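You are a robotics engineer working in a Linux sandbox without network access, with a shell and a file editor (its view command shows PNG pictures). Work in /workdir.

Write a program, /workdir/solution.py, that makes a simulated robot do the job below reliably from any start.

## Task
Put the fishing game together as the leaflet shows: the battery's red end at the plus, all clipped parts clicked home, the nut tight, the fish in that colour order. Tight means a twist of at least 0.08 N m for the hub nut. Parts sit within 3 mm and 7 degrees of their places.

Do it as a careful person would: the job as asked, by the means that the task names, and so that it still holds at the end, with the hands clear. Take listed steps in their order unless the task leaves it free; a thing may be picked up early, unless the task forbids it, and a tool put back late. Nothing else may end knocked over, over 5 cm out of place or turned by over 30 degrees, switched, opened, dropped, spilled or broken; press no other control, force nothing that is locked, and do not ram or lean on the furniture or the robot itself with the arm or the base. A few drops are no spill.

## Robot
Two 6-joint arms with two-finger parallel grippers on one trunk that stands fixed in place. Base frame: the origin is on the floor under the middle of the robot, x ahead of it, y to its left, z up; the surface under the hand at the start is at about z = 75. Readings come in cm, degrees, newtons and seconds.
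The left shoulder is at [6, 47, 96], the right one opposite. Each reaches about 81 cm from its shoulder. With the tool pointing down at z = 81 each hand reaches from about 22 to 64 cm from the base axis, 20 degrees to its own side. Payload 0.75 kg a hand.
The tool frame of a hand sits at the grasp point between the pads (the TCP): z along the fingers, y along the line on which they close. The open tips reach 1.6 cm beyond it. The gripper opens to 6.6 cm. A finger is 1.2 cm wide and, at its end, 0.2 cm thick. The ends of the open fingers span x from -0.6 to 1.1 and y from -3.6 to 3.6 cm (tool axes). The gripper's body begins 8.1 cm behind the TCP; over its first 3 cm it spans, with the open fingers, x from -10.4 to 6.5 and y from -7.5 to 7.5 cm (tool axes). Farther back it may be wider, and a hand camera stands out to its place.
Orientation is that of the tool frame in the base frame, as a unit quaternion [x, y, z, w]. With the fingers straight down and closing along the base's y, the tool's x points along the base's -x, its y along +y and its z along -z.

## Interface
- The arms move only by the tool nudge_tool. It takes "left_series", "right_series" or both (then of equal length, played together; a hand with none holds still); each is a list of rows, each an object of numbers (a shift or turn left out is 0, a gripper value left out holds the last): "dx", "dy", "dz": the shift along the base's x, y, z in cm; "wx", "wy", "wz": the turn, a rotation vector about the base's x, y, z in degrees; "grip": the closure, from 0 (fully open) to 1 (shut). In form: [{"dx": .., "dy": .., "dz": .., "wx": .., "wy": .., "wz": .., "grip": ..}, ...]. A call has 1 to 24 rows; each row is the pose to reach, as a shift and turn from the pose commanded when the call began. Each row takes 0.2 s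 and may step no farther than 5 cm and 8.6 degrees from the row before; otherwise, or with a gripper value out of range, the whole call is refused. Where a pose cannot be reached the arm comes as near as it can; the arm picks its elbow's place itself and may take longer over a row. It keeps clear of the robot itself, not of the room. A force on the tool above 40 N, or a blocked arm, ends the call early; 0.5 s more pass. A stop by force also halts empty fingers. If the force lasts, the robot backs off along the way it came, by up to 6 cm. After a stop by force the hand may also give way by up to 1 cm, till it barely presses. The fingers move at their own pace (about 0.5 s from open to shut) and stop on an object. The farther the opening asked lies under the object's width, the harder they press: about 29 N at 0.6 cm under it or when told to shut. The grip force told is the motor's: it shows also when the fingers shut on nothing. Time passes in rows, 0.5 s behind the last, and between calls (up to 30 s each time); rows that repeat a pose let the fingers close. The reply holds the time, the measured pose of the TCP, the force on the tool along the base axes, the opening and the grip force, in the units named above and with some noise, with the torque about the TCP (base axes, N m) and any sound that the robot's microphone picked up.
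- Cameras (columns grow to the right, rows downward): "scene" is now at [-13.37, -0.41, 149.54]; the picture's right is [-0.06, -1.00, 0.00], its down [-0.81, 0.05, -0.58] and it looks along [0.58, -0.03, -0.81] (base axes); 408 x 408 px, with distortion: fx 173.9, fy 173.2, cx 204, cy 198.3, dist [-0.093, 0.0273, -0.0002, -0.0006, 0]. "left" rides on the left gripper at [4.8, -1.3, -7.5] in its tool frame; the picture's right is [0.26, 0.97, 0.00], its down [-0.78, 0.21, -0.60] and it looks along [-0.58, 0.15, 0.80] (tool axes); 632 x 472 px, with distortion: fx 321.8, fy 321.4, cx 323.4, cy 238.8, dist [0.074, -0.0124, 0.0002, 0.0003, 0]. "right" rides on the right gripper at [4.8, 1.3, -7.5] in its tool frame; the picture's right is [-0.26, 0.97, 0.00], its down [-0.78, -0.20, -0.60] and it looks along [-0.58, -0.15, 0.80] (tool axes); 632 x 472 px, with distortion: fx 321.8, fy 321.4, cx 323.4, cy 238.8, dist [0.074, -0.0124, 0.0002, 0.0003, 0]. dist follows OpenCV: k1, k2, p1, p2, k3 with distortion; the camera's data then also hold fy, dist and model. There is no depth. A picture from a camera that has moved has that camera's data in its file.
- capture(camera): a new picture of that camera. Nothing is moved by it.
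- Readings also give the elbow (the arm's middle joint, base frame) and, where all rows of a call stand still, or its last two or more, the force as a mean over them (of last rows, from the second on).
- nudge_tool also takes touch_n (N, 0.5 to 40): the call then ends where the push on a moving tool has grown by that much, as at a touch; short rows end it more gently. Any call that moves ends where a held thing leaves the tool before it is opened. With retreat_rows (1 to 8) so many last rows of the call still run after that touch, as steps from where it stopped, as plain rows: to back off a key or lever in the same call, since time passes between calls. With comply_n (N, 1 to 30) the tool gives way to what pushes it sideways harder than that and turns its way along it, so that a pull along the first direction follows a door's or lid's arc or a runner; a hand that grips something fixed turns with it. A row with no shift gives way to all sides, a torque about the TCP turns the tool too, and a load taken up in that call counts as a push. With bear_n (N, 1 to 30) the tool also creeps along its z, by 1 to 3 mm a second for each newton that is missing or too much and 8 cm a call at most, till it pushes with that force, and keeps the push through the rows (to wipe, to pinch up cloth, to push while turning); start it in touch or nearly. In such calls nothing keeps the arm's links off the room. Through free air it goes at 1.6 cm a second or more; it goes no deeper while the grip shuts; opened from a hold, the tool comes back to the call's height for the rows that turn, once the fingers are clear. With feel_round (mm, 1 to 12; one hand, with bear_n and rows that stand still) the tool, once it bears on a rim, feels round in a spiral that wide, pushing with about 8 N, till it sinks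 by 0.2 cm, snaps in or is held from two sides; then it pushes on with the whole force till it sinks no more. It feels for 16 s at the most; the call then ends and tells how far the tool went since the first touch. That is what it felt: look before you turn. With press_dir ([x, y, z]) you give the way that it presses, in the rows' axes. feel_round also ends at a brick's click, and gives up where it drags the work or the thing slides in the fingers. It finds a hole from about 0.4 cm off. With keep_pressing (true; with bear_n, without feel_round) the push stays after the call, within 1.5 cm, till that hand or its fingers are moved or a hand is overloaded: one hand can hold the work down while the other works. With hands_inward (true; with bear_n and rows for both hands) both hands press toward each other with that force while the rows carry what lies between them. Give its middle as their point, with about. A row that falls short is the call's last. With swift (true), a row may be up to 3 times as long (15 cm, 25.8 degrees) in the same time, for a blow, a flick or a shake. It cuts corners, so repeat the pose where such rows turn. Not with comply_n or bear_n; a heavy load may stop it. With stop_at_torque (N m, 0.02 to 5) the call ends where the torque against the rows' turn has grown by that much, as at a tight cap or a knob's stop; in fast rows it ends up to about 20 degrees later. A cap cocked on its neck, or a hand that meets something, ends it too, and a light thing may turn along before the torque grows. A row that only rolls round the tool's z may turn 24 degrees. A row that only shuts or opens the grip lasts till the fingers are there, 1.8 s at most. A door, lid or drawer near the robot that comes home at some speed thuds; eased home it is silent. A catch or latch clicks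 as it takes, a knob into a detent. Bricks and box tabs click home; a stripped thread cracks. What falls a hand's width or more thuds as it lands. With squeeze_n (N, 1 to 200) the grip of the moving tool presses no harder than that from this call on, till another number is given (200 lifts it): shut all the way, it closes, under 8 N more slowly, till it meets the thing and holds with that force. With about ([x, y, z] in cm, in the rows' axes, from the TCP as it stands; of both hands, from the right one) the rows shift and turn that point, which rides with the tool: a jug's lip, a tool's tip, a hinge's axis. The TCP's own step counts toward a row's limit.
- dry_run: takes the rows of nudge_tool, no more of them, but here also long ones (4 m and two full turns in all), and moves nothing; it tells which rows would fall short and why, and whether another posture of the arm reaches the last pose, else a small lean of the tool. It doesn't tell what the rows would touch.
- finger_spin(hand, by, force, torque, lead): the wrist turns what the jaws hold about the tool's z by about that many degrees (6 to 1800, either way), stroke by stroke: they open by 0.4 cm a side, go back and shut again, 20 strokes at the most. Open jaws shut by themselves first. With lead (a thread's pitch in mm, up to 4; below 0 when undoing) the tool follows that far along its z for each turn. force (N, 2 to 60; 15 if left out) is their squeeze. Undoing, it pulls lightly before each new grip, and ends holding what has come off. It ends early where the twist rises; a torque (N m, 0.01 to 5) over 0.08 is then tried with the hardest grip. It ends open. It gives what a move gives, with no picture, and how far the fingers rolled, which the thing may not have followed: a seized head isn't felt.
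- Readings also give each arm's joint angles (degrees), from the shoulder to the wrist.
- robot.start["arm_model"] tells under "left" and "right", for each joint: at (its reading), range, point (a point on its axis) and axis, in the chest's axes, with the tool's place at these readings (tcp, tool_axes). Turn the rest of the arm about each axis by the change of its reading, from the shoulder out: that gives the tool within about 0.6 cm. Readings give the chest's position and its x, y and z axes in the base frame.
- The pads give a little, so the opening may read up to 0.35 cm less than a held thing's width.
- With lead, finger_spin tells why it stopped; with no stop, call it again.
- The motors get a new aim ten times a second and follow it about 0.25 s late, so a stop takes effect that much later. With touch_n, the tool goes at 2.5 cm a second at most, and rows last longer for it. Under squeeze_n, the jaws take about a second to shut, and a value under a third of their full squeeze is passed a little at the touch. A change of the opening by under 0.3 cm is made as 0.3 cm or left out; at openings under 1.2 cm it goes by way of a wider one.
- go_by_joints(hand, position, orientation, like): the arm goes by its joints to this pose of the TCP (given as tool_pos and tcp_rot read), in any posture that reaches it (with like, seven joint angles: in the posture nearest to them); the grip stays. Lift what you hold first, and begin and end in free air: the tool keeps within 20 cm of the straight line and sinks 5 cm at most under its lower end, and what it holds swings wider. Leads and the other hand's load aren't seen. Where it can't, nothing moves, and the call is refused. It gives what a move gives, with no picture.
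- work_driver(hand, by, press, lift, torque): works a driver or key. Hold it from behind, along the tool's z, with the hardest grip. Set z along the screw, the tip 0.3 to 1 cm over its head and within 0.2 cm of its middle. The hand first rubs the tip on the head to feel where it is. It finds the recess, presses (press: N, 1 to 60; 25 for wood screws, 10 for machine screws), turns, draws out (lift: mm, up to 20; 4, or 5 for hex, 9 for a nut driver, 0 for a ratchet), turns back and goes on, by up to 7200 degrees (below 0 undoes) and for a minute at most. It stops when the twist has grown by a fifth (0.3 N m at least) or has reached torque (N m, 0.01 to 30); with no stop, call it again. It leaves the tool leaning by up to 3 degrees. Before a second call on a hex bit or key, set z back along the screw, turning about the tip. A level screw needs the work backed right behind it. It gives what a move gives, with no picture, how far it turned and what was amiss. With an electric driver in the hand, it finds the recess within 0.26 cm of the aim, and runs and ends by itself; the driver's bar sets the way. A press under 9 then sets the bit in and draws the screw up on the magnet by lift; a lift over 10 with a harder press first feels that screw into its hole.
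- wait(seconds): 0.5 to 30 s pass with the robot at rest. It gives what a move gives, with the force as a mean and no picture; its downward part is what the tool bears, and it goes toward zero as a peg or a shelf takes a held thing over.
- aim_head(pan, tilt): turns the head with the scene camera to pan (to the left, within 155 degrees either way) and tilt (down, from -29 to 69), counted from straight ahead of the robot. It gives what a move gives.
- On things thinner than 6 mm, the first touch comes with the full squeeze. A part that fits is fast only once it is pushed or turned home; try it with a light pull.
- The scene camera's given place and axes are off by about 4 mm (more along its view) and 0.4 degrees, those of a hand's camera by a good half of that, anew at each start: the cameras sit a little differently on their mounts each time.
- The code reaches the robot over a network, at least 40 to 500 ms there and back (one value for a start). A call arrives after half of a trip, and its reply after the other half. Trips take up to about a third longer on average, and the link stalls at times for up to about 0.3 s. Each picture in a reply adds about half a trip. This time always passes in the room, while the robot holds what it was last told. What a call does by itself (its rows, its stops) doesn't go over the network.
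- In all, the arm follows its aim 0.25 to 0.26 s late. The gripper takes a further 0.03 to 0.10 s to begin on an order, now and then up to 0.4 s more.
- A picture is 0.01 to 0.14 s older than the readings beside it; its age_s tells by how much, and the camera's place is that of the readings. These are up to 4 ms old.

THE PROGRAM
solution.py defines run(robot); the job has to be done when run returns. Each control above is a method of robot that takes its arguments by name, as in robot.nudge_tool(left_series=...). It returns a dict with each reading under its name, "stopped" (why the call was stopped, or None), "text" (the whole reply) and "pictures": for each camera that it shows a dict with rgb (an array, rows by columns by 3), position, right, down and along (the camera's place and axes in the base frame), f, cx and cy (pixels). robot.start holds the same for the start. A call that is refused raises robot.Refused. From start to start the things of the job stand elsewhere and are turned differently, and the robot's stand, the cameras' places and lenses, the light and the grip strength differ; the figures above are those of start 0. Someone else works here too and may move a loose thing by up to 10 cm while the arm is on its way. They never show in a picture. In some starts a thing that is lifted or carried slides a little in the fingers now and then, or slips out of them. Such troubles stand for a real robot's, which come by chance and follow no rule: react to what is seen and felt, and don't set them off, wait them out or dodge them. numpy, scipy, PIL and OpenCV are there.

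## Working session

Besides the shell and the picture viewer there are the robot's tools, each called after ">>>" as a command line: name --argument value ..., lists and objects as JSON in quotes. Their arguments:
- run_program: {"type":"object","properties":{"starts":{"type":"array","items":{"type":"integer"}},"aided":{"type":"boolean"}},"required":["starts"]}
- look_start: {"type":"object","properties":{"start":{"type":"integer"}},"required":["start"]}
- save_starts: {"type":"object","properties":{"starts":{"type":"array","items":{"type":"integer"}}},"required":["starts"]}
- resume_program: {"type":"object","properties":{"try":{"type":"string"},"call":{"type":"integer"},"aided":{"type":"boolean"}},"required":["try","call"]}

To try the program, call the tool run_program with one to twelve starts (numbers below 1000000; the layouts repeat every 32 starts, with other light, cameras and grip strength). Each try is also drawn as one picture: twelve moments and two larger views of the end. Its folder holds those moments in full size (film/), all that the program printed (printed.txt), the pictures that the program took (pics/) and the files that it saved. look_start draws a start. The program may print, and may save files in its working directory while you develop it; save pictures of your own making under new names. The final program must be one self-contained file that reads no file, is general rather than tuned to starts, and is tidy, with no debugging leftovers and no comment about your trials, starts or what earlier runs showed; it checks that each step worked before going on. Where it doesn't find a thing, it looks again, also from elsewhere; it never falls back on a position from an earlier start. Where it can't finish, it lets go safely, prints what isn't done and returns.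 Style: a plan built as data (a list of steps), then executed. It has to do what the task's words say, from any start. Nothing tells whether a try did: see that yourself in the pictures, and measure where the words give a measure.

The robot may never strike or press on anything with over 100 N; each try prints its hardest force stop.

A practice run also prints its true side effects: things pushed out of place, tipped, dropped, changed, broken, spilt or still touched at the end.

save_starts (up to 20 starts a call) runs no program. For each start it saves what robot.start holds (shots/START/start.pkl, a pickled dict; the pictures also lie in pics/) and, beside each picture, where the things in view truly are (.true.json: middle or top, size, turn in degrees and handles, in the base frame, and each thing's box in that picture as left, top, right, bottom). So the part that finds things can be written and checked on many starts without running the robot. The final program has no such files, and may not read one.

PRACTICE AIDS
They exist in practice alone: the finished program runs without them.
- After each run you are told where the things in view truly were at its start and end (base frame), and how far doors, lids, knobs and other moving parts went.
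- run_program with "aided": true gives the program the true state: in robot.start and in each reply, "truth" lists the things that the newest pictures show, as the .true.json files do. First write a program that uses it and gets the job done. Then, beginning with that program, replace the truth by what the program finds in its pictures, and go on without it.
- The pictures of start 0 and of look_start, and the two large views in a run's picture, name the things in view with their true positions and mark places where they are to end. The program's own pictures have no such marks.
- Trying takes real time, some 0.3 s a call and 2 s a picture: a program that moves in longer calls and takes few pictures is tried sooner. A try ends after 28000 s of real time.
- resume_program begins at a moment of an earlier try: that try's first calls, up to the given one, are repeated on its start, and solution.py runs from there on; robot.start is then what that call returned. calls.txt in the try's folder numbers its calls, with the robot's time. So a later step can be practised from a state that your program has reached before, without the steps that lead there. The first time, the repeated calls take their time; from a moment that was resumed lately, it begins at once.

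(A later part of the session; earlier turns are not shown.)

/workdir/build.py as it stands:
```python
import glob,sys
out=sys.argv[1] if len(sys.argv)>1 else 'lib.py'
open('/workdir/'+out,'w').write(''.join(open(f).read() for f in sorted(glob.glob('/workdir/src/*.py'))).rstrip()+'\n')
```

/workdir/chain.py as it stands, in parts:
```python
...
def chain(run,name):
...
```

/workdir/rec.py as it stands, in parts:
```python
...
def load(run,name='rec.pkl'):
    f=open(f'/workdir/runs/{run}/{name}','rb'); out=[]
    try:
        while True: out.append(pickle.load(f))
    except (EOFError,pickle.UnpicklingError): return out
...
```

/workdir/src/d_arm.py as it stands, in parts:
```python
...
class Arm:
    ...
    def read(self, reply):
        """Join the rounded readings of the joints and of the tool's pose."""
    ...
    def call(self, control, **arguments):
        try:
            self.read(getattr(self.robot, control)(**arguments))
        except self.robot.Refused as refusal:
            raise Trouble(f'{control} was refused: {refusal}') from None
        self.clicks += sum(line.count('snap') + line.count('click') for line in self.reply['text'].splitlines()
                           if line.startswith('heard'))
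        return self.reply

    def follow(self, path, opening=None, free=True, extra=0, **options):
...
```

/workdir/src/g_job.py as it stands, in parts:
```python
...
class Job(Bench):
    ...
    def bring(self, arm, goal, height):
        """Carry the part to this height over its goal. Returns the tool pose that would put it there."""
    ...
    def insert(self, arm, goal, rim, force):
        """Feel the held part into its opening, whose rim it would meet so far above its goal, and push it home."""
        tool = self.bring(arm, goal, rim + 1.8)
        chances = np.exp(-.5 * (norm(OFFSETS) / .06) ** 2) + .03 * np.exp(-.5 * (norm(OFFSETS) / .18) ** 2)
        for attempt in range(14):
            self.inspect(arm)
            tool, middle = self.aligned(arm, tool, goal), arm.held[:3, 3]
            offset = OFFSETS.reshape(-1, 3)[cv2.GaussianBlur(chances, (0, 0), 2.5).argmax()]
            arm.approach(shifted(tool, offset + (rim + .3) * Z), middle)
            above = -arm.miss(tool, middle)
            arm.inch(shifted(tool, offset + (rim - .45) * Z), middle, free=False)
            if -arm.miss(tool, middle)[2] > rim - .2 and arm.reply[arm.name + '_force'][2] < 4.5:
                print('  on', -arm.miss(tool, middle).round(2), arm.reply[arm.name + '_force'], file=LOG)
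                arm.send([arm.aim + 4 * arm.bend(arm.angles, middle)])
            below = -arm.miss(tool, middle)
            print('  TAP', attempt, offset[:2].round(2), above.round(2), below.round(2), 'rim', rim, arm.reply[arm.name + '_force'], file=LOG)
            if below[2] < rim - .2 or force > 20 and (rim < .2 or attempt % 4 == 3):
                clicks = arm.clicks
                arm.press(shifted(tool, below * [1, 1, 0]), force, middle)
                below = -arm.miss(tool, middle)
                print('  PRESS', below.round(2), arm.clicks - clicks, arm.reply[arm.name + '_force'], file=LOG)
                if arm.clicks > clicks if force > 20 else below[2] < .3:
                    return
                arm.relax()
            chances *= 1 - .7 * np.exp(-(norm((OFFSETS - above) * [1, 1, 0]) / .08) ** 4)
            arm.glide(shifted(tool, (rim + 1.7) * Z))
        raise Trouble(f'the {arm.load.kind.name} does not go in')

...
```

>>> resume_program --try "013_start10" --call 57 --aided true

```text
start 10: the program crashed; ended at 317 s after 144 calls; force stops 3, the hardest at 43 N; side effects: fishing cell is still touched; picture: runs/029_start10/film.png
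truly, at the start (base frame, cm): pond turntable middle [40.3, 20.5, 77.8], turned -90.0 degrees; red fish middle [42.9, -29.6, 78.1], turned -90.0 degrees; yellow fish middle [38.5, -24.0, 78.1], turned -90.0 degrees; white fish middle [47.3, -29.6, 78.1], turned -90.0 degrees; red fish middle [38.5, -35.2, 78.1], turned -90.0 degrees; yellow fish middle [42.9, -35.2, 78.1], turned -90.0 degrees; white fish middle [38.5, -29.6, 78.1], turned -90.0 degrees; red fish middle [47.3, -24.0, 78.1], turned -90.0 degrees; yellow fish middle [55.8, -37.2, 76.7], turned 167.0 degrees; white fish middle [42.9, -24.0, 78.1], turned -90.0 degrees; game battery middle [26.3, 20.0, 77.6], turned -90.0 degrees; geared motor middle [43.5, -43.8, 76.3], turned 178.0 degrees; drive cog middle [22.6, 27.7, 77.0], turned -131.0 degrees; motor housing middle [32.5, -34.0, 77.4], turned -90.0 degrees; hub nut middle [28.6, 12.6, 77.1], turned -124.0 degrees; fishing rod middle [26.3, -30.0, 77.5], turned -90.0 degrees
truly, at the end (base frame, cm): pond turntable middle [40.3, 20.5, 77.8], turned -90.0 degrees; red fish middle [42.9, -29.6, 78.1], turned -90.0 degrees; yellow fish middle [38.5, -24.0, 78.1], turned -90.0 degrees; red fish middle [38.5, -35.2, 78.1], turned -90.0 degrees; yellow fish middle [42.9, -35.2, 78.1], turned -90.0 degrees; white fish middle [38.5, -29.6, 78.1], turned -90.0 degrees; game battery middle [36.2, -16.0, 79.8], turned -91.0 degrees; geared motor middle [43.5, -43.8, 76.3], turned 178.0 degrees; drive cog middle [22.6, 27.7, 77.0], turned -131.0 degrees; motor housing middle [32.5, -34.0, 77.4], turned -90.0 degrees; hub nut middle [28.6, 12.6, 77.1], turned -124.0 degrees; fishing rod middle [26.3, -30.0, 77.5], turned -90.0 degrees; fishing rod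 middle [22.7, -30.0, 77.5], turned -90.0 degrees; fishing game job board middle [35.5, -5.0, 76.3], turned -90.0 degrees; game base middle [36.2, -4.9, 80.3], turned -90.0 degrees; artificial plant middle [58.3, -11.6, 78.1], turned -129.0 degrees
Traceback (most recent call last):
  File "solution.py", line 8, in run
    put(b,'battery',pose((0,-11,2.98),turn(Y*np.pi/2)),0.1,25)
    ~~~^^^^^^^^^^^^^^^^^^^^^^^^^^^^^^^^^^^^^^^^^^^^^^^^^^^^^^^
  File "/workdir/ex.py", line 85, in put
    p=named(b,name); log('=====',name,b.robot.time); arm=b.fetch(p,goal); b.insert(arm,goal,rim,force)
                                                                          ~~~~~~~~^^^^^^^^^^^^^^^^^^^^
  File "/workdir/lib.py", line 1213, in insert
    raise Trouble(f'the {arm.load.kind.name} does not go in')
lib.Trouble: the battery does not go in
```

```bash
cd /workdir && cat runs/029_start10/log.txt | grep -v -e step -e 'tool for' | cut -c1-150
```

```text
===== battery 114.2
leg battery left cost 0.0 5.0 tilt 1 (array([-5. ,  5. ,  4.1]), array([1., 0., 0.]))
  refit battery 0.6 [-0.   -0.    0.02] [-10.01  25.03   2.63]
  at part [-0.   -0.01 -0.01]
  width 1.27
  in hand 0.49 [-0.03  0.01  0.03  0.   -0.01 -0.  ]
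  base 0.61 [-0.02 -0.01  0.02] 0.15
  refit battery 0.5 [ 0.04 -0.12 -0.  ] [-5.11  4.96  4.1 ]
leg battery right cost 0.0 1.0 tilt 1 None
  refit battery 0.44 [-0.    0.02 -0.02] [-5.12  4.97  4.08]
  at part [-0.1   0.01 -0.08]
  width 1.27
  in hand 0.44 [ 0.03  0.01 -0.06  0.   -0.02  0.01]
  base 0.52 [ 0.01 -0.01  0.  ] -0.13
  TAP 0 [0. 0.] [ 0.05 -0.02  0.55] [ 0.05 -0.02 -0.04] rim 0.1 [-4.3, -4.6, 7.9]
  PRESS [ 0.07 -0.03 -0.07] 0 [-2.2, -1.2, 19.3]
  in hand 0.34 [ 0.02  0.   -0.03  0.    0.   -0.  ]
  base 0.19 [-0.14  0.05  0.  ] -0.41
  TAP 1 [-0.02  0.  ] [-0.   -0.05  0.43] [0.02 0.01 0.03] rim 0.1 [-2.6, -3.1, 7.1]
  PRESS [ 0.05 -0.   -0.01] 0 [2.4, 3.8, 19.7]
  in hand 0.31 [ 0.   -0.    0.    0.   -0.02 -0.  ]
  base 0.17 [-0.16  0.04 -0.01] -0.51
  TAP 2 [-0.02  0.03] [-0.03 -0.06  0.25] [-0.02 -0.02 -0.01] rim 0.1 [-2.8, -4.6, 7.5]
  PRESS [ 0.01 -0.02 -0.06] 0 [3.6, 4.0, 18.8]
  in hand 0.29 [ 0.04  0.01 -0.01  0.   -0.07 -0.01]
  base 0.14 [-0.13  0.05 -0.  ] -0.19
  TAP 3 [-0.02  0.05] [0.01 0.06 0.61] [0.04 0.05 0.11] rim 0.1 [-3.2, -3.3, 7.7]
  PRESS [ 0.04 -0.1  -0.34] 0 [0.7, -0.8, 24.5]
  in hand 0.41 [ 0.07  0.01 -0.09  0.   -0.06 -0.01]
  base 0.17 [-0.07  0.06 -0.  ] -0.12
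  TAP 4 [-0.05  0.05] [-0.04 -0.01  0.48] [ 0.   -0.01 -0.05] rim 0.1 [-3.4, -4.0, 6.0]
  PRESS [ 0.   -0.08 -0.29] 0 [4.0, 3.9, 14.6]
  in hand 0.45 [ 0.1   0.01 -0.13  0.   -0.02 -0.  ]
  base 0.19 [-0.02  0.09  0.  ] 0.19
  TAP 5 [-0.02  0.08] [-0.03  0.01  0.42] [-0.02 -0.   -0.1 ] rim 0.1 [-4.5, -6.2, 5.7]
  PRESS [ 0.06 -0.06 -0.15] 0 [2.6, 1.2, 15.2]
  in hand 0.57 [ 0.05 -0.01 -0.09 -0.   -0.01  0.01]
  base 0.19 [0.11 0.01 0.  ] 0.38
  TAP 6 [0.08 0.05] [0.13 0.04 0.56] [0.2  0.05 0.44] rim 0.1 [-4.3, -3.7, 14.0]
  PRESS [0.23 0.02 0.41] 0 [-3.8, -4.3, 35.7]
  in hand 0.53 [-0.02  0.02 -0.03  0.    0.   -0.01]
  base 0.2 [ 0.06  0.03 -0.  ] -0.02
  TAP 7 [-0.05  0.08] [-0.06  0.02  0.62] [0.05 0.01 0.47] rim 0.1 [-6.7, -6.9, 15.7]
  PRESS [ 0.06 -0.01 -0.07] 0 [-3.9, -5.7, 28.9]
  in hand 0.54 [ 0.05 -0.01 -0.06 -0.   -0.02  0.  ]
  base 0.2 [ 0.02 -0.04  0.  ] 0.31
  TAP 8 [0.  0.1] [0.08 0.04 0.55] [0.12 0.06 0.5 ] rim 0.1 [-5.8, -8.0, 17.4]
  PRESS [0.16 0.03 0.47] 0 [-2.9, -3.5, 38.2]
  in hand 0.55 [-0.01  0.01 -0.02  0.    0.02 -0.  ]
  base 0.17 [-0.03  0.04  0.  ] 0.27
  TAP 9 [-0.05  0.1 ] [-0.05  0.    0.63] [0.04 0.04 0.55] rim 0.1 [-7.0, -7.5, 21.3]
  PRESS [-0.03 -0.03  0.05] 0 [-0.6, -0.8, -2.0]
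  in hand 0.53 [ 0.02  0.01 -0.02  0.   -0.01 -0.01]
  base 0.19 [ 0.1   0.05 -0.  ] 0.17
  TAP 10 [ 0.08 -0.1 ] [ 0.08 -0.13  0.94] [ 0.11 -0.12  0.92] rim 0.1 [-13.1, -12.7, 27.2]
  PRESS [ 0.06 -0.1   0.95] 0 [-1.7, -1.1, -2.5]
  in hand 0.49 [ 0.01 -0.   -0.02  0.   -0.01  0.  ]
  base 0.2 [ 0.07  0.02 -0.  ] 0.21
  TAP 11 [-0.02  0.13] [0.04 0.04 0.22] [0.06 0.03 0.11] rim 0.1 [-3.5, -6.4, 6.7]
  PRESS [0.1  0.02 0.07] 0 [-0.1, -0.6, 32.3]
  in hand 0.52 [ 0.   -0.01 -0.01 -0.    0.01  0.  ]
  base 0.2 [0.08 0.03 0.  ] 0.33
  TAP 12 [-0.05  0.13] [-0.01  0.05  0.4 ] [0.06 0.07 0.11] rim 0.1 [-2.8, -4.4, 9.4]
  PRESS [0.1  0.04 0.06] 0 [2.0, 2.1, 32.5]
  in hand 0.5 [ 0.   -0.   -0.01  0.   -0.    0.  ]
  base 0.14 [ 0.07 -0.06 -0.  ] -0.04
  TAP 13 [-0.07  0.13] [0.01 0.06 0.67] [0.05 0.07 0.63] rim 0.1 [-8.3, -12.2, 20.8]
  PRESS [0.05 0.07 0.59] 0 [1.8, 2.0, -3.2]
```

```bash
cd /workdir && python3 - <<'E'
import rec
L=rec.load('029_start10')
for i,(n,k,r) in enumerate(L):
    t=[l for l in r['text'].splitlines() if not l.startswith(('left_','right_','chest','head','time')) and 'joints allow' not in l and l!='taken']
    if t: print(i,n,r.get('time'),t,[ (x,r[x]) for x in r if x not in('text','pictures','truth') and not x.startswith(('left','right','chest','head','time'))])
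for i in range(26,40):
    n,k,r=L[i]; print(i,n,r.get('time'),r.get('right_tool_pos'),r.get('right_force'),[(t['name'],t['centre']) for t in r.get('truth') or [] if t['name'] in('game battery','game base')] if n=='capture' else len(k.get('right_series',[])))
E
```

```text
34 nudge_tool 173.2 ['heard: snap'] [('stopped', None), ('heard', 'snap')]
107 nudge_tool 268.9 ['stops so far: 1, the hardest at 40 N', 'stopped in row 10 (right hand): the force on the tool passed its limit at 40 N (the readings are from after the stop); the commanded pose is now the measured one'] [('stopped', 'stopped in row 10 (right hand): the force on the tool passed its limit at 40 N (the readings are from after the stop); the commanded pose is now the measured one'), ('stops so far', '1, the hardest at 40 N'), ('stopped in row 10 (right hand)', 'the force on the tool passed its limit at 40 N (the readings are from after the stop); the commanded pose is now the measured one')]
108 go_by_joints 269.9 ['stops so far: 1, the hardest at 40 N'] [('stopped', None), ('stops so far', '1, the hardest at 40 N')]
109 nudge_tool 270.9 ['stops so far: 1, the hardest at 40 N'] [('stopped', None), ('stops so far', '1, the hardest at 40 N')]
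110 nudge_tool 272.1 ['stops so far: 1, the hardest at 40 N'] [('stopped', None), ('stops so far', '1, the hardest at 40 N')]
112 nudge_tool 273.7 ['stops so far: 1, the hardest at 40 N'] [('stopped', None), ('stops so far', '1, the hardest at 40 N')]
113 nudge_tool 275.1 ['stops so far: 1, the hardest at 40 N'] [('stopped', None), ('stops so far', '1, the hardest at 40 N')]
114 nudge_tool 276.4 ['stops so far: 1, the hardest at 40 N'] [('stopped', None), ('stops so far', '1, the hardest at 40 N')]
115 nudge_tool 278.4 ['stops so far: 1, the hardest at 40 N'] [('stopped', None), ('stops so far', '1, the hardest at 40 N')]
116 nudge_tool 281.1 ['stops so far: 2, the hardest at 43 N', 'stopped in row 10 (right hand): the force on the tool passed its limit at 43 N (the readings are from after the stop); the commanded pose is now the measured one'] [('stopped', 'stopped in row 10 (right hand): the force on the tool passed its limit at 43 N (the readings are from after the stop); the commanded pose is now the measured one'), ('stops so far', '2, the hardest at 43 N'), ('stopped in row 10 (right hand)', 'the force on the tool passed its limit at 43 N (the readings are from after the stop); the commanded pose is now the measured one')]
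117 go_by_joints 282.1 ['stops so far: 2, the hardest at 43 N'] [('stopped', None), ('stops so far', '2, the hardest at 43 N')]
118 nudge_tool 283.1 ['stops so far: 2, the hardest at 43 N'] [('stopped', None), ('stops so far', '2, the hardest at 43 N')]
119 nudge_tool 284.1 ['stops so far: 2, the hardest at 43 N'] [('stopped', None), ('stops so far', '2, the hardest at 43 N')]
121 nudge_tool 285.7 ['stops so far: 2, the hardest at 43 N'] [('stopped', None), ('stops so far', '2, the hardest at 43 N')]
122 nudge_tool 287.1 ['stops so far: 2, the hardest at 43 N'] [('stopped', None), ('stops so far', '2, the hardest at 43 N')]
123 nudge_tool 288.5 ['stops so far: 2, the hardest at 43 N'] [('stopped', None), ('stops so far', '2, the hardest at 43 N')]
124 nudge_tool 289.9 ['stops so far: 2, the hardest at 43 N'] [('stopped', None), ('stops so far', '2, the hardest at 43 N')]
125 nudge_tool 292.3 ['stops so far: 2, the hardest at 43 N'] [('stopped', None), ('stops so far', '2, the hardest at 43 N')]
126 nudge_tool 293.2 ['stops so far: 2, the hardest at 43 N'] [('stopped', None), ('stops so far', '2, the hardest at 43 N')]
127 nudge_tool 294.4 ['stops so far: 2, the hardest at 43 N'] [('stopped', None), ('stops so far', '2, the hardest at 43 N')]
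129 nudge_tool 296.0 ['stops so far: 2, the hardest at 43 N'] [('stopped', None), ('stops so far', '2, the hardest at 43 N')]
130 nudge_tool 297.4 ['stops so far: 2, the hardest at 43 N'] [('stopped', None), ('stops so far', '2, the hardest at 43 N')]
131 nudge_tool 298.6 ['stops so far: 2, the hardest at 43 N'] [('stopped', None), ('stops so far', '2, the hardest at 43 N')]
132 nudge_tool 300.2 ['stops so far: 2, the hardest at 43 N'] [('stopped', None), ('stops so far', '2, the hardest at 43 N')]
133 nudge_tool 302.6 ['stops so far: 2, the hardest at 43 N'] [('stopped', None), ('stops so far', '2, the hardest at 43 N')]
134 nudge_tool 303.6 ['stops so far: 2, the hardest at 43 N'] [('stopped', None), ('stops so far', '2, the hardest at 43 N')]
135 nudge_tool 304.8 ['stops so far: 2, the hardest at 43 N'] [('stopped', None), ('stops so far', '2, the hardest at 43 N')]
137 nudge_tool 306.4 ['stops so far: 2, the hardest at 43 N'] [('stopped', None), ('stops so far', '2, the hardest at 43 N')]
138 nudge_tool 307.8 ['stops so far: 2, the hardest at 43 N'] [('stopped', None), ('stops so far', '2, the hardest at 43 N')]
139 nudge_tool 309.2 ['stops so far: 2, the hardest at 43 N'] [('stopped', None), ('stops so far', '2, the hardest at 43 N')]
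140 nudge_tool 310.9 ['stops so far: 2, the hardest at 43 N'] [('stopped', None), ('stops so far', '2, the hardest at 43 N')]
141 nudge_tool 313.9 ['stops so far: 3, the hardest at 43 N', 'stopped in row 10 (right hand): the force on the tool passed its limit at 40 N (the readings are from after the stop); the commanded pose is now the measured one'] [('stopped', 'stopped in row 10 (right hand): the force on the tool passed its limit at 40 N (the readings are from after the stop); the commanded pose is now the measured one'), ('stops so far', '3, the hardest at 43 N'), ('stopped in row 10 (right hand)', 'the force on the tool passed its limit at 40 N (the readings are from after the stop); the commanded pose is now the measured one')]
142 go_by_joints 314.9 ['stops so far: 3, the hardest at 43 N'] [('stopped', None), ('stops so far', '3, the hardest at 43 N')]
143 nudge_tool 315.9 ['stops so far: 3, the hardest at 43 N'] [('stopped', None), ('stops so far', '3, the hardest at 43 N')]
144 nudge_tool 317.1 ['stops so far: 3, the hardest at 43 N'] [('stopped', None), ('stops so far', '3, the hardest at 43 N')]
26 nudge_tool 162.7 [31.21, -0.47, 80.17] [0.4, 1.7, -0.5] 1
27 nudge_tool 163.7 [31.21, -0.46, 80.18] [0.7, 0.2, 0.4] 1
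28 nudge_tool 165.1 [31.24, -0.41, 82.62] [1.3, 0.2, -5.0] 3
29 nudge_tool 167.5 [36.13, -16.0, 81.23] [-0.5, -0.3, 2.7] 8
30 capture None None None [('game battery', [36.1, -16.1, 79.9])]
31 nudge_tool 169.2 [36.26, -15.92, 80.35] [1.8, -0.1, 2.4] 2
32 nudge_tool 170.4 [36.28, -15.88, 80.04] [-2.1, -1.9, 1.5] 2
33 nudge_tool 171.6 [36.3, -16.03, 79.75] [-2.9, -2.5, 4.1] 2
34 nudge_tool 173.2 [36.3, -16.03, 79.17] [-4.3, -4.6, 7.9] 4
35 nudge_tool 175.6 [36.32, -16.06, 79.13] [-2.2, -1.2, 19.3] 8
36 nudge_tool 176.5 [36.31, -16.05, 79.14] [-0.8, -1.6, 3.8] 1
37 nudge_tool 177.7 [36.21, -16.01, 80.74] [0.3, -0.4, -5.9] 2
38 capture None None None [('game battery', [36.2, -16.0, 79.6])]
39 nudge_tool 179.2 [36.24, -15.99, 80.3] [0.4, 1.0, 1.9] 1
```

```bash
cd /workdir && python3 - <<'E'
s=open('src/d_arm.py').read()
a=s.index("        self.clicks += sum"); b=s.index("        return self.reply\n")
s=s[:a]+"        self.clicks += 'snap' in self.reply.get('heard', '') or 'click' in self.reply.get('heard', '')\n"+s[b:]
open('src/d_arm.py','w').write(s)
s=open('src/g_job.py').read()
s=s.replace("""        tool = self.bring(arm, goal, rim + 1.8)
""","""        tool, clicks = self.bring(arm, goal, rim + 1.8), arm.clicks
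""")
s=s.replace("""                clicks = arm.clicks
""","")
s=s.replace("force > 20 and (rim < .2 or attempt % 4 == 3):","force > 20 and (rim < .2 or attempt % 4 == 3 or arm.clicks > clicks):")
s=s.replace("if arm.clicks > clicks if force > 20 else below[2] < .3:","if arm.clicks > clicks or below[2] < (.1 if force > 20 else .5):")
open('src/g_job.py','w').write(s)
E
python3 build.py
```

```text
(no output)
```

>>> resume_program --try "013_start10" --call 57 --aided true

```text
start 10: the program crashed; ended at 887 s after 454 calls; force stops 0; side effects: none; picture: runs/030_start10/film.png
truly, at the start (base frame, cm): pond turntable middle [40.3, 20.5, 77.8], turned -90.0 degrees; red fish middle [42.9, -29.6, 78.1], turned -90.0 degrees; yellow fish middle [38.5, -24.0, 78.1], turned -90.0 degrees; white fish middle [47.3, -29.6, 78.1], turned -90.0 degrees; red fish middle [38.5, -35.2, 78.1], turned -90.0 degrees; yellow fish middle [42.9, -35.2, 78.1], turned -90.0 degrees; white fish middle [38.5, -29.6, 78.1], turned -90.0 degrees; red fish middle [47.3, -24.0, 78.1], turned -90.0 degrees; yellow fish middle [55.8, -37.2, 76.7], turned 167.0 degrees; white fish middle [42.9, -24.0, 78.1], turned -90.0 degrees; game battery middle [26.3, 20.0, 77.6], turned -90.0 degrees; geared motor middle [43.5, -43.8, 76.3], turned 178.0 degrees; drive cog middle [22.6, 27.7, 77.0], turned -131.0 degrees; motor housing middle [32.5, -34.0, 77.4], turned -90.0 degrees; hub nut middle [28.6, 12.6, 77.1], turned -124.0 degrees; fishing rod middle [26.3, -30.0, 77.5], turned -90.0 degrees
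truly, at the end (base frame, cm): pond turntable middle [36.3, -1.2, 80.0], turned -88.0 degrees; red fish middle [36.5, -7.1, 80.6], turned -88.0 degrees; yellow fish middle [40.2, -5.6, 80.6], turned -88.0 degrees; white fish middle [42.2, -2.1, 80.6], turned -15.0 degrees; red fish middle [41.4, 1.9, 80.6], turned -165.0 degrees; yellow fish middle [42.9, -35.2, 78.1], turned -90.0 degrees; white fish middle [38.5, -29.6, 78.1], turned -90.0 degrees; red fish middle [47.3, -24.0, 78.1], turned -90.0 degrees; yellow fish middle [55.8, -37.2, 76.7], turned 167.0 degrees; white fish middle [42.9, -24.0, 78.1], turned -90.0 degrees; motor housing middle [36.3, -13.8, 79.4], turned -90.0 degrees; hub nut middle [36.3, -1.2, 82.1], turned -104.0 degrees; fishing rod middle [45.5, -6.0, 79.6], turned -90.0 degrees; fishing rod middle [22.7, -30.0, 77.5], turned -90.0 degrees; game base middle [36.3, -5.0, 79.5], turned -90.0 degrees; fishing game job board middle [35.5, -5.0, 76.3], turned -90.0 degrees
Traceback (most recent call last):
  File "solution.py", line 19, in run
    put(b,'rod',pose((x,-1.1,4.6),turn(-X*np.pi/2)),.1,25)
    ~~~^^^^^^^^^^^^^^^^^^^^^^^^^^^^^^^^^^^^^^^^^^^^^^^^^^^
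  File "/workdir/ex.py", line 85, in put
    p=named(b,name); log('=====',name,b.robot.time); arm=b.fetch(p,goal); b.insert(arm,goal,rim,force)
  File "/workdir/ex.py", line 59, in named
    def named(b,name): return [p for p in b.parts if p.kind.name==name and not p.placed][0]
                              ~~~~~~~~~~~~~~~~~~~~~~~~~~~~~~~~~~~~~~~~~~~~~~~~~~~~~~~~~~^^^
IndexError: list index out of range
```

```bash
cd /workdir && cat runs/030_start10/log.txt | grep -v -e step -e 'tool for' -e 'at part' -e width | cut -c1-130
```

```text
===== battery 114.2
leg battery left cost 0.0 5.0 tilt 1 (array([-5. ,  5. ,  4.1]), array([1., 0., 0.]))
  refit battery 0.61 [-0.01 -0.01  0.02] [-10.01  25.02   2.63]
  in hand 0.52 [-0.06  0.01 -0.02  0.   -0.03 -0.  ]
  base 0.62 [0.01 0.01 0.01] 0.04
  refit battery 0.5 [ 0.02 -0.06 -0.01] [-4.91  4.92  4.09]
leg battery right cost 0.0 1.0 tilt 0 None
  refit battery 0.43 [-0.01  0.01 -0.02] [-4.92  4.93  4.06]
  in hand 0.47 [ 0.07  0.01 -0.04  0.    0.01  0.  ]
  base 0.51 [ 0.02 -0.01  0.  ] -0.13
  TAP 0 [0. 0.] [ 0.01 -0.07  0.56] [ 0.02 -0.01 -0.03] rim 0.1 [-4.8, -4.3, 8.9]
  PRESS [ 0.04 -0.04 -0.08] 1 [-2.3, -1.2, 20.9]
  at [  0.01 -11.01   2.91]
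  refit battery 0.43 [-0.  0. -0.] [ -0.   -11.     2.98]
  truth (array([  0., -11.,   3.]), -90.0, 16)
===== motor 179.2
leg motor right cost 0.0 0.0 tilt 1 None
  refit motor 0.6 [0.02 0.03 0.01] [  7.24 -38.78   1.36]
  in hand 0.55 [-0.03  0.01  0.   -0.03 -0.01 -0.01]
  base 0.56 [-0.02 -0.02  0.01] -0.05
  TAP 0 [0. 0.] [0.05 0.04 0.73] [0.09 0.08 0.36] rim 0.33 [-2.9, -3.9, 7.4]
  in hand 0.56 [ 0.   -0.01  0.   -0.01 -0.   -0.  ]
  base 0.54 [-0.05  0.02  0.  ] -0.06
  TAP 1 [-0.02  0.  ] [0.01 0.08 0.73] [0.07 0.13 0.41] rim 0.33 [-1.1, -0.6, 9.0]
  in hand 0.58 [-0.    0.    0.01  0.    0.   -0.  ]
  base 0.58 [-0.05  0.02  0.01] -0.03
  TAP 2 [-0.02 -0.02] [0.   0.02 0.77] [-0.02  0.01  0.11] rim 0.33 [-0.5, -2.4, 5.2]
  PRESS [ 0.   -0.02 -0.06] 1 [-4.3, -4.5, 29.4]
  at [-0.04 -6.8   3.32]
  refit motor 0.52 [-0.02 -0.02  0.01] [-0.02 -6.82  3.39]
  truth (array([ 0. , -6.8,  3.4]), -90.0, 0)
===== cog 226.7
leg cog left cost 1.2 2.0 tilt 19 None
  refit cog 0.33 [ 0.03  0.12 -0.01] [-13.7   32.82   1.99]
  in hand 0.39 [-0.15  0.01 -0.03  0.    0.    0.08]
  base 0.59 [-0.    0.02  0.  ] -0.07
  on [ 0.07 -0.29  0.9 ] [-2.3, 3.4, 3.5]
  TAP 0 [0. 0.] [0.01 0.04 1.1 ] [ 0.09 -0.28  0.89] rim 0.9 [3.4, -6.4, 10.2]
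  in hand 0.43 [ 0.01 -0.   -0.01  0.02 -0.    0.03]
  base 0.59 [-0.03  0.04  0.  ] -0.06
  TAP 1 [ 0.   -0.02] [ 0.04 -0.04  1.45] [ 0.01 -0.13  0.87] rim 0.9 [-7.2, 14.0, 5.0]
  in hand 0.49 [ 0.    0.01 -0.    0.01  0.    0.01]
  base 0.61 [-0.02  0.01  0.01] -0.08
  on [ 0.06 -0.21  0.87] [-5.4, 11.1, 3.8]
  TAP 2 [-0.05 -0.02] [0.01 0.   1.24] [ 0.06 -0.2   0.86] rim 0.9 [-5.3, 11.5, 9.0]
  in hand 0.48 [-0.01  0.01  0.01  0.01 -0.    0.01]
  base 0.62 [-0.01  0.01  0.  ] -0.05
  TAP 3 [-0.05 -0.02] [-0.12 -0.05  1.3 ] [ 0.04 -0.15  0.88] rim 0.9 [-0.6, 2.2, 4.8]
  PRESS [ 0.3  -0.46  0.69] 0 [-0.1, -1.3, 27.8]
  in hand 0.46 [-0.3   0.01  0.01  0.    0.14  0.01]
  base 0.62 [-0.01 -0.03  0.  ] -0.0
  TAP 4 [-0.02  0.  ] [ 0.05 -0.16  1.63] [ 0.02 -0.07  0.89] rim 0.9 [-4.2, 7.9, 4.6]
  in hand 0.41 [ 0.01 -0.   -0.02  0.01  0.01  0.  ]
  base 0.65 [ 0.   -0.03  0.  ] 0.04
  TAP 5 [-0.05  0.03] [ 0.07 -0.04  1.37] [-0.05 -0.09  0.95] rim 0.9 [-6.8, 12.7, 6.8]
  in hand 0.44 [-0.03  0.    0.01  0.    0.06  0.  ]
  base 0.64 [-0.03 -0.01 -0.  ] 0.05
  on [ 0.05 -0.06  0.75] [1.0, -1.5, 2.8]
  TAP 6 [-0.05  0.03] [ 0.02 -0.17  1.45] [0.02 0.08 0.19] rim 0.9 [0.2, 0.6, 3.9]
  PRESS [0.08 0.05 0.11] 0 [-3.1, 5.7, 28.7]
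  in hand 0.48 [-0.    0.   -0.    0.01  0.01 -0.  ]
  base 0.63 [-0.08  0.07  0.  ] -0.04
  TAP 7 [-0.05  0.03] [-0.07  0.15  0.98] [-0.04  0.04  0.62] rim 0.9 [-1.6, 3.8, 3.4]
  PRESS [0.05 0.08 0.12] 0 [-1.5, 0.8, 29.4]
  in hand 0.46 [-0. -0. -0.  0.  0.  0.]
  base 0.65 [-0.08  0.05 -0.  ] -0.08
  on [ 0.03 -0.19  0.91] [-2.5, 3.0, 4.1]
  TAP 8 [-0.05  0.  ] [-0.03 -0.04  1.28] [ 0.04 -0.21  0.91] rim 0.9 [-4.0, 10.1, 9.8]
  in hand 0.46 [ 0.   -0.01 -0.01 -0.01  0.    0.01]
  base 0.64 [-0.07  0.04  0.  ] -0.05
  TAP 9 [-0.05  0.05] [ 0.1  -0.07  1.59] [-0.05  0.1   0.37] rim 0.9 [-2.7, 6.8, 2.7]
  PRESS [0.02 0.12 0.19] 1 [0.1, -0.6, 30.5]
  at [-0.02 -5.27  4.63]
  refit cog 0.56 [ 0.03 -0.    0.01] [ 0.03 -5.36  4.43]
  truth (array([ 0.1, -5.4,  4.4]), -23.0, 0)
===== housing 342.9
leg housing right cost 0.9 1.3 tilt 20 None
  refit housing 0.75 [-0.01  0.01  0.05] [ -3.75 -28.99   2.49]
  in hand 0.63 [-0.    0.02  0.02 -0.   -0.   -0.  ]
  base 0.55 [ 0.03 -0.06  0.  ] 0.06
  TAP 0 [0. 0.] [0.01 0.07 0.41] [0.05 0.03 0.17] rim 0.1 [-5.3, -5.2, 9.2]
  PRESS [ 0.09 -0.02  0.05] 1 [-4.1, -2.1, 29.0]
  at [ 0.04 -8.83  4.46]
  refit housing 0.73 [0.04 0.01 0.05] [ 0.04 -8.81  4.45]
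  truth (array([ 0. , -8.8,  4.4]), -90.0, 0)
===== turntable 376.3
leg turntable left cost 0.0 0.0 tilt 0 None
  refit turntable 0.83 [-0.03  0.02  0.  ] [ 3.95 25.54  2.76]
  in hand 0.74 [ 0.03 -0.   -0.02  0.   -0.   -0.  ]
  base 0.53 [ 0.03 -0.1   0.  ] 0.31
  TAP 0 [0. 0.] [-0.2   0.09  4.2 ] [-0.04  0.05  3.57] rim 4.05 [-7.5, 10.5, -0.3]
  PRESS [-0.01  0.04  0.01] 0 [6.3, -9.0, 11.6]
  at [-0.04  3.86  4.98]
  refit turntable 0.77 [-0.05  0.07 -0.01] [-0.05  3.87  4.94]
  truth (array([0. , 3.9, 5. ]), -90.0, 0)
===== nut 410.0
leg nut left cost 0.0 0.0 tilt 0 None
  refit nut 0.81 [0.02 0.06 0.01] [-7.69 17.66  2.14]
  in hand 0.73 [-0.03 -0.01 -0.07 -0.01  0.02  0.  ]
  base 0.72 [-0.01  0.05  0.01] 0.25
  on [ 0.06 -0.14  0.56] [-5.9, 10.3, 4.1]
  TAP 0 [0. 0.] [-0.16  0.16  0.6 ] [ 0.08 -0.13  0.53] rim 0.6 [2.0, -0.9, 9.9]
  in hand 0.67 [ 0.01 -0.   -0.02  0.    0.    0.  ]
  base 0.74 [-0.03  0.04  0.  ] 0.25
  TAP 1 [0. 0.] [-0.1   0.13  0.71] [ 0.09 -0.16  0.57] rim 0.6 [-2.6, 4.1, 6.6]
  in hand 0.65 [ 0.   -0.01 -0.01 -0.    0.   -0.  ]
  base 0.72 [-0.03  0.03  0.  ] 0.26
  TAP 2 [0. 0.] [ 0.07 -0.09  1.07] [ 0.1  -0.06  0.32] rim 0.6 [0.5, -1.0, 3.7]
  PRESS [0.03 0.03 0.02] 0 [-2.2, 1.0, -2.8]
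  at [0.02 3.87 7.73]
  refit nut 0.73 [0.   0.08 0.02] [0.   3.88 7.72]
  truth (array([0. , 3.9, 7.7]), -91.0, 0)
  stroke right 312 tilt 0
  grip [-0.01  0.07  0.11] 2.51 16.9
  turned 312 [0.01 0.08 0.25] 2.51 twist 0.16 [-2.2, -4.8, 7.9] 489.5 []
       [(array([0. , 3.8, 7.6]), -41.0, 0)] [(array([0. , 3.8, 5. ]), -90.0, 0)]
  grip [-0.03  0.03 -0.03] 2.46 16.1
  turned 624 [-0.03  0.    0.08] 2.46 twist 0.12 [-4.8, -5.8, 7.2] 524.1 []
       [(array([0. , 3.8, 7.5]), 7.0, 0)] [(array([0. , 3.8, 5. ]), -90.0, 0)]
  grip [0.03 0.1  0.18] 2.48 17.5
  turned 936 [-0.    0.13  0.28] 2.48 twist 0.15 [2.6, 4.0, 3.6] 559.8 []
       [(array([0. , 3.8, 7.4]), 56.0, 0)] [(array([0. , 3.8, 5. ]), -90.0, 0)]
  grip [-0.1  -0.03  0.05] 2.48 17.4
  turned 1248 [ 0.01 -0.01  0.14] 2.48 twist 0.12 [0.1, -1.9, 2.9] 595.0 []
       [(array([0. , 3.8, 7.4]), 102.0, 0)] [(array([0. , 3.8, 5. ]), -90.0, 0)]
  grip [-0.04  0.04  0.1 ] 2.46 16.4
  turned 1560 [-0.03 -0.02  0.19] 2.46 twist 0.15 [-2.4, -3.8, 2.5] 630.0 []
       [(array([0. , 3.8, 7.3]), 151.0, 0)] [(array([0. , 3.8, 5. ]), -90.0, 0)]
  grip [-0.01  0.02  0.14] 2.51 15.9
  turned 1872 [0.02 0.09 0.22] 2.51 twist 0.09 [-4.8, -7.6, 2.1] 663.7 []
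       [(array([0. , 3.8, 7.2]), -160.0, 0)] [(array([0. , 3.8, 5. ]), -90.0, 0)]
  grip [-0.1  -0.03  0.15] 2.46 17.1
  turned 2010 [0.06 0.26 0.17] 2.46 twist 0.15 [2.6, 2.5, -1.8] 689.2 []
       [(array([0. , 3.8, 7.1]), 62.0, 0)] [(array([0. , 3.8, 5. ]), -90.0, 0)]
  grip [0.04 0.05 0.39] 2.46 17.0
  turned 2052 [0.03 0.12 0.35] 2.46 twist 0.1 [-2.4, -3.3, -1.1] 699.0 []
       [(array([0. , 3.8, 7.1]), 19.0, 0)] [(array([0. , 3.8, 5. ]), -90.0, 0)]
  grip [-0.04 -0.    0.09] 2.46 17.3
  turned 2094 [-0.01  0.11  0.11] 2.46 twist 0.12 [-5.4, -7.4, 0.7] 707.8 []
       [(array([0. , 3.8, 7.1]), -24.0, 0)] [(array([0. , 3.8, 5. ]), -90.0, 0)]
  grip [0.17 0.08 0.25] 2.46 17.3
  turned 2136 [0.09 0.01 0.24] 2.46 twist 0.13 [-6.5, -9.9, -0.3] 716.2 []
       [(array([0. , 3.8, 7.1]), -66.0, 0)] [(array([0. , 3.8, 5. ]), -90.0, 0)]
  grip [ 0.09 -0.07  0.19] 2.46 16.5
  turned 2178 [ 0.01 -0.01  0.17] 2.46 twist 0.39 [-4.3, -5.7, -0.5] 725.0 []
       [(array([0. , 3.8, 7.1]), -104.0, 0)] [(array([0. , 3.8, 5. ]), -90.0, 0)]
  grip [-0.09  0.04  0.16] 2.43 16.7
  turned 2220 [-0.77  0.31  0.18] 2.19 twist 0.28 [3.6, 2.4, -0.6] 747.7 []
       [(array([0. , 3.8, 7.1]), -104.0, 0)] [(array([-0.1,  3.7,  5. ]), -90.0, 0)]
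  refit turntable 0.0 [0. 0. 0.] [-0.05  3.87  4.94]
===== red fish 751.7
leg red fish right cost 0.0 0.0 tilt 0 None
  refit red fish 0.56 [0.   0.   0.02] [  6.64 -24.63   3.15]
  in hand 0.58 [-0.03  0.04 -0.01  0.01 -0.02  0.  ]
  base 0.66 [-0.08 -0.06  0.  ] 0.1
  TAP 0 [0. 0.] [-0.1   0.03  1.49] [0.06 0.06 0.88] rim 1.2 [-1.1, -1.4, 1.6]
  PRESS [ 0.01 -0.01 -0.05] 0 [-4.2, -4.7, 5.6]
  at [-0.01 -2.12  5.55]
  refit red fish 0.54 [ 0.05 -0.04  0.02] [ 0.03 -2.16  5.62]
  truth (array([ 0. , -2.1,  5.6]), -90.0, 0)
===== yellow fish 778.3
leg yellow fish right cost 0.0 0.0 tilt 0 None
  refit yellow fish 0.53 [0.01 0.01 0.02] [  2.23 -19.02   3.13]
  in hand 0.37 [ 0.02  0.01 -0.01 -0.02 -0.01 -0.  ]
  base 0.7 [-0.04 -0.    0.  ] 0.09
  TAP 0 [0. 0.] [0.1  0.04 1.53] [-0.07 -0.04  0.8 ] rim 1.2 [-7.0, -9.7, 1.7]
  PRESS [-0.05 -0.02 -0.09] 0 [-0.4, -0.2, 4.2]
  at [ 3.76 -0.73  5.51]
  refit yellow fish 0.47 [-0.07 -0.04  0.01] [ 3.76 -0.74  5.61]
  truth (array([ 3.7, -0.7,  5.6]), -90.0, 0)
===== white fish 803.8
leg white fish right cost 0.0 0.0 tilt 0 None
  refit white fish 0.68 [-0.    0.    0.02] [ 11.03 -24.61   3.14]
  in hand 0.58 [ 0.05  0.04 -0.02  0.01  0.    0.  ]
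  base 0.71 [-0.03 -0.03 -0.  ] 0.13
  TAP 0 [0. 0.] [ 0.02 -0.02  1.56] [0.08 0.11 0.89] rim 1.2 [1.7, 2.7, 2.4]
  PRESS [ 0.06  0.1  -0.08] 0 [-4.2, -7.6, 5.2]
  at [5.9  2.91 5.6 ]
  refit white fish 0.5 [0.02 0.07 0.01] [5.89 2.93 5.61]
  truth (array([5.9, 2.9, 5.6]), -15.0, 0)
===== red fish 832.0
leg red fish right cost 0.1 0.2 tilt 9 None
  refit red fish 0.53 [ 0.01 -0.02  0.01] [  2.27 -30.27   3.14]
  in hand 0.66 [ 0.02  0.02 -0.01  0.01 -0.02  0.  ]
  base 0.67 [-0.09  0.01 -0.01] 0.12
  TAP 0 [0. 0.] [ 0.01 -0.05  1.55] [0.05 0.11 0.99] rim 1.2 [2.3, 2.1, 4.0]
  PRESS [-0.04  0.03 -0.1 ] 0 [-6.0, -10.7, 5.0]
  at [5.08 6.93 5.5 ]
  refit red fish 0.51 [-0.08 -0.04  0.01] [5.05 6.86 5.61]
  truth (array([5.1, 6.9, 5.6]), -165.0, 0)
===== rod 859.0
leg rod right cost 0.0 0.0 tilt 0 None
  refit rod 0.63 [0.04 0.03 0.01] [ -9.94 -25.     2.51]
  in hand 0.56 [-0.1   0.03 -0.19 -0.    0.04  0.  ]
  base 0.56 [-0.04 -0.01  0.  ] 0.09
  TAP 0 [0. 0.] [ 0.05 -0.01  0.4 ] [0.04 0.08 0.16] rim 0.1 [-3.8, -2.3, 6.0]
  PRESS [0.04 0.09 0.03] 1 [-0.3, 1.1, 29.5]
  at [ 9.21 -0.94  4.64]
  refit rod 0.68 [0.02 0.23 0.01] [ 9.22 -0.87  4.61]
  truth (array([ 9.2, -1. ,  4.6]), -90.0, 1)
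```

```bash
cd /workdir && sed -n '/===== cog/,/===== housing/p' runs/030_start10/log.txt | grep -e step -e TAP | cut -c1-90 | head -24; python3 - <<'E'
from chain import *
C=chain('030_start10','left'); np.set_printoptions(precision=2,floatmode='fixed',sign=' ')
for (i0,_,q0,c0,_),(i,rows,q,qc,r) in zip(C,C[1:]):
    if 238<r['time']<275: print(i,rows,'dcmd',((qc-c0)/DEG)[:5].clip(-9,9),'dq',((q-q0)/DEG)[:5].clip(-9,9),'e',((qc-q-lag(q,0))/DEG)[:5],r['left_force'][2])
print(np.degrees(q0), np.degrees([c[2] for c in C if c[4]['time']>260][0]))
E
```

```text
   step [-0.09  0.07 -0.12]
   step [ 0.09 -0.18  0.16]
   step [ 0.04 -0.14  0.3 ]
  TAP 0 [0. 0.] [0.01 0.04 1.1 ] [ 0.09 -0.28  0.89] rim 0.9 [3.4, -6.4, 10.2]
   step [ 0.    0.04 -0.21]
   step [ 0.07 -0.03  0.13]
  TAP 1 [ 0.   -0.02] [ 0.04 -0.04  1.45] [ 0.01 -0.13  0.87] rim 0.9 [-7.2, 14.0, 5.0]
   step [-0.1   0.13 -0.21]
   step [ 0.02  0.14 -0.03]
  TAP 2 [-0.05 -0.02] [0.01 0.   1.24] [ 0.06 -0.2   0.86] rim 0.9 [-5.3, 11.5, 9.0]
   step [-0.12  0.07 -0.1 ]
   step [ 0.09 -0.03  0.07]
  TAP 3 [-0.05 -0.02] [-0.12 -0.05  1.3 ] [ 0.04 -0.15  0.88] rim 0.9 [-0.6, 2.2, 4.8]
   step [ 0.02  0.08 -0.15]
   step [-0.15 -0.02 -0.2 ]
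  TAP 4 [-0.02  0.  ] [ 0.05 -0.16  1.63] [ 0.02 -0.07  0.89] rim 0.9 [-4.2, 7.9, 4.6]
   step [-0.08 -0.02 -0.18]
   step [ 0.05 -0.24  0.2 ]
  TAP 5 [-0.05  0.03] [ 0.07 -0.04  1.37] [-0.05 -0.09  0.95] rim 0.9 [-6.8, 12.7, 6.8]
   step [ 0.08  0.08 -0.  ]
   step [ 0.1  -0.03 -0.04]
  TAP 6 [-0.05  0.03] [ 0.02 -0.17  1.45] [0.02 0.08 0.19] rim 0.9 [0.2, 0.6, 3.9]
   step [ 0.05 -0.04 -0.17]
   step [-0.06 -0.   -0.05]
73 1 dcmd [-0.59  0.52  0.71 -0.41 -0.89] dq [-0.33  0.70  0.69 -0.60 -0.92] e [-0.36  0.87  0.47 -0.10 -0.17] 3.5
75 3 dcmd [ 0.88  4.00  0.70 -2.15 -3.76] dq [ 0.01  3.75  0.77 -1.82 -3.85] e [ 0.52  1.13  0.37 -0.44 -0.09] 3.7
76 9 dcmd [-0.44  4.37 -0.38 -1.81 -3.40] dq [ 0.15  4.83  0.05 -2.19 -3.10] e [-0.07  0.68 -0.10 -0.08 -0.40] 4.9
77 1 dcmd [ 0.15 -0.15  0.06 -0.06  0.28] dq [ 0.02  0.03 -0.06 -0.08  0.00] e [ 0.06  0.50  0.01 -0.06 -0.12] -0.6
78 1 dcmd [ 0.00  0.00  0.00  0.00  0.00] dq [ 0.01  0.00  0.00 -0.02  0.00] e [ 0.05  0.50  0.01 -0.04 -0.12] 0.2
79 3 dcmd [-0.28 -5.44 -0.85  2.97  4.87] dq [-0.05 -4.66 -0.19  2.63  4.28] e [-0.19 -0.30 -0.60  0.32  0.47] -4.3
80 21 dcmd [-9.00  9.00 -9.00  9.00  9.00] dq [-9.00  9.00 -9.00  9.00  9.00] e [-0.10  1.46 -0.31 -0.20  0.32] 2.1
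82 3 dcmd [ 0.99  0.04  1.74 -1.69 -2.02] dq [ 0.53  0.24  1.90 -1.61 -1.90] e [ 0.36  1.26 -0.47 -0.26  0.20] 1.3
83 1 dcmd [-0.26 -0.01  0.40  0.17 -1.18] dq [ 0.06  0.54 -0.20 -0.08 -0.33] e [ 0.05  0.71  0.13 -0.01 -0.65] 2.1
84 1 dcmd [ 0.04  0.28 -0.13 -0.33 -0.18] dq [ 0.00  0.16  0.02  0.02 -0.45] e [ 0.09  0.82 -0.03 -0.35 -0.39] 1.6
85 3 dcmd [ 0.00  0.69  0.01  0.20 -0.60] dq [ 0.01  0.32 -0.03 -0.24 -1.14] e [ 0.08  1.20  0.02  0.09  0.16] 3.5
86 1 dcmd [ 0.02  0.65  0.36 -0.05  0.22] dq [-0.04  0.01  0.00  0.21 -0.01] e [ 0.13  1.84  0.38 -0.16  0.40] 10.2
87 3 dcmd [-0.39 -3.70 -2.16  0.18  2.81] dq [-0.04 -1.38 -0.76  0.00  2.75] e [-0.22 -0.49 -1.02  0.01  0.45] -4.4
89 2 dcmd [-0.12  2.69 -0.79  0.47  0.23] dq [-0.20  0.95 -0.88  0.73  0.36] e [-0.14  1.26 -0.93 -0.25  0.31] 1.4
90 3 dcmd [ 0.24  0.32  0.62  0.21 -0.62] dq [-0.01  0.47  0.24 -0.03 -0.39] e [ 0.10  1.11 -0.56 -0.01  0.08] 1.5
91 1 dcmd [-0.00  0.20  0.15  0.10 -0.41] dq [ 0.01 -0.01  0.03  0.24 -0.28] e [ 0.09  1.31 -0.44 -0.16 -0.04] 2.6
92 4 dcmd [ 0.01  0.80  0.01  0.00 -0.61] dq [ 0.00  0.69 -0.25 -0.20 -0.42] e [ 0.09  1.42 -0.18  0.05 -0.23] 5.0
93 2 dcmd [ 0.34 -3.29 -1.31 -0.59  2.61] dq [ 0.14 -1.21 -0.63 -0.23  2.19] e [ 0.30 -0.65 -0.85 -0.31  0.18] -5.0
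95 2 dcmd [-0.84  2.31 -0.09  0.94 -0.49] dq [-0.18  0.69 -0.66  0.31 -0.26] e [-0.35  0.97 -0.29  0.32 -0.04] 1.7
96 3 dcmd [ 0.37  0.56  0.03 -0.54  0.15] dq [-0.03  0.59 -0.33 -0.22  0.09] e [ 0.05  0.95  0.07 -0.01  0.02] 3.0
97 2 dcmd [-0.02  0.41 -0.22  0.34  0.10] dq [ 0.01  0.28  0.04  0.41  0.09] e [ 0.02  1.07 -0.19 -0.08  0.02] 2.3
98 4 dcmd [ 0.00  0.73  0.01 -0.03 -0.59] dq [ 0.01  0.34  0.18 -0.07 -1.09] e [ 0.02  1.46 -0.35 -0.04  0.52] 3.8
99 1 dcmd [ 0.02  0.66  0.35 -0.06  0.21] dq [-0.06  0.21 -0.43  0.20  0.39] e [ 0.10  1.91  0.42 -0.30  0.34] 9.0
100 2 dcmd [-0.09 -4.54  0.39  0.36  1.11] dq [-0.05 -1.54  0.05  0.05  1.71] e [ 0.06 -1.09  0.76  0.01 -0.26] -2.9
[-57.80  52.50  41.42  -0.52  86.60  61.30] [-64.02  58.12  42.72   6.70  59.55 -22.30]
```

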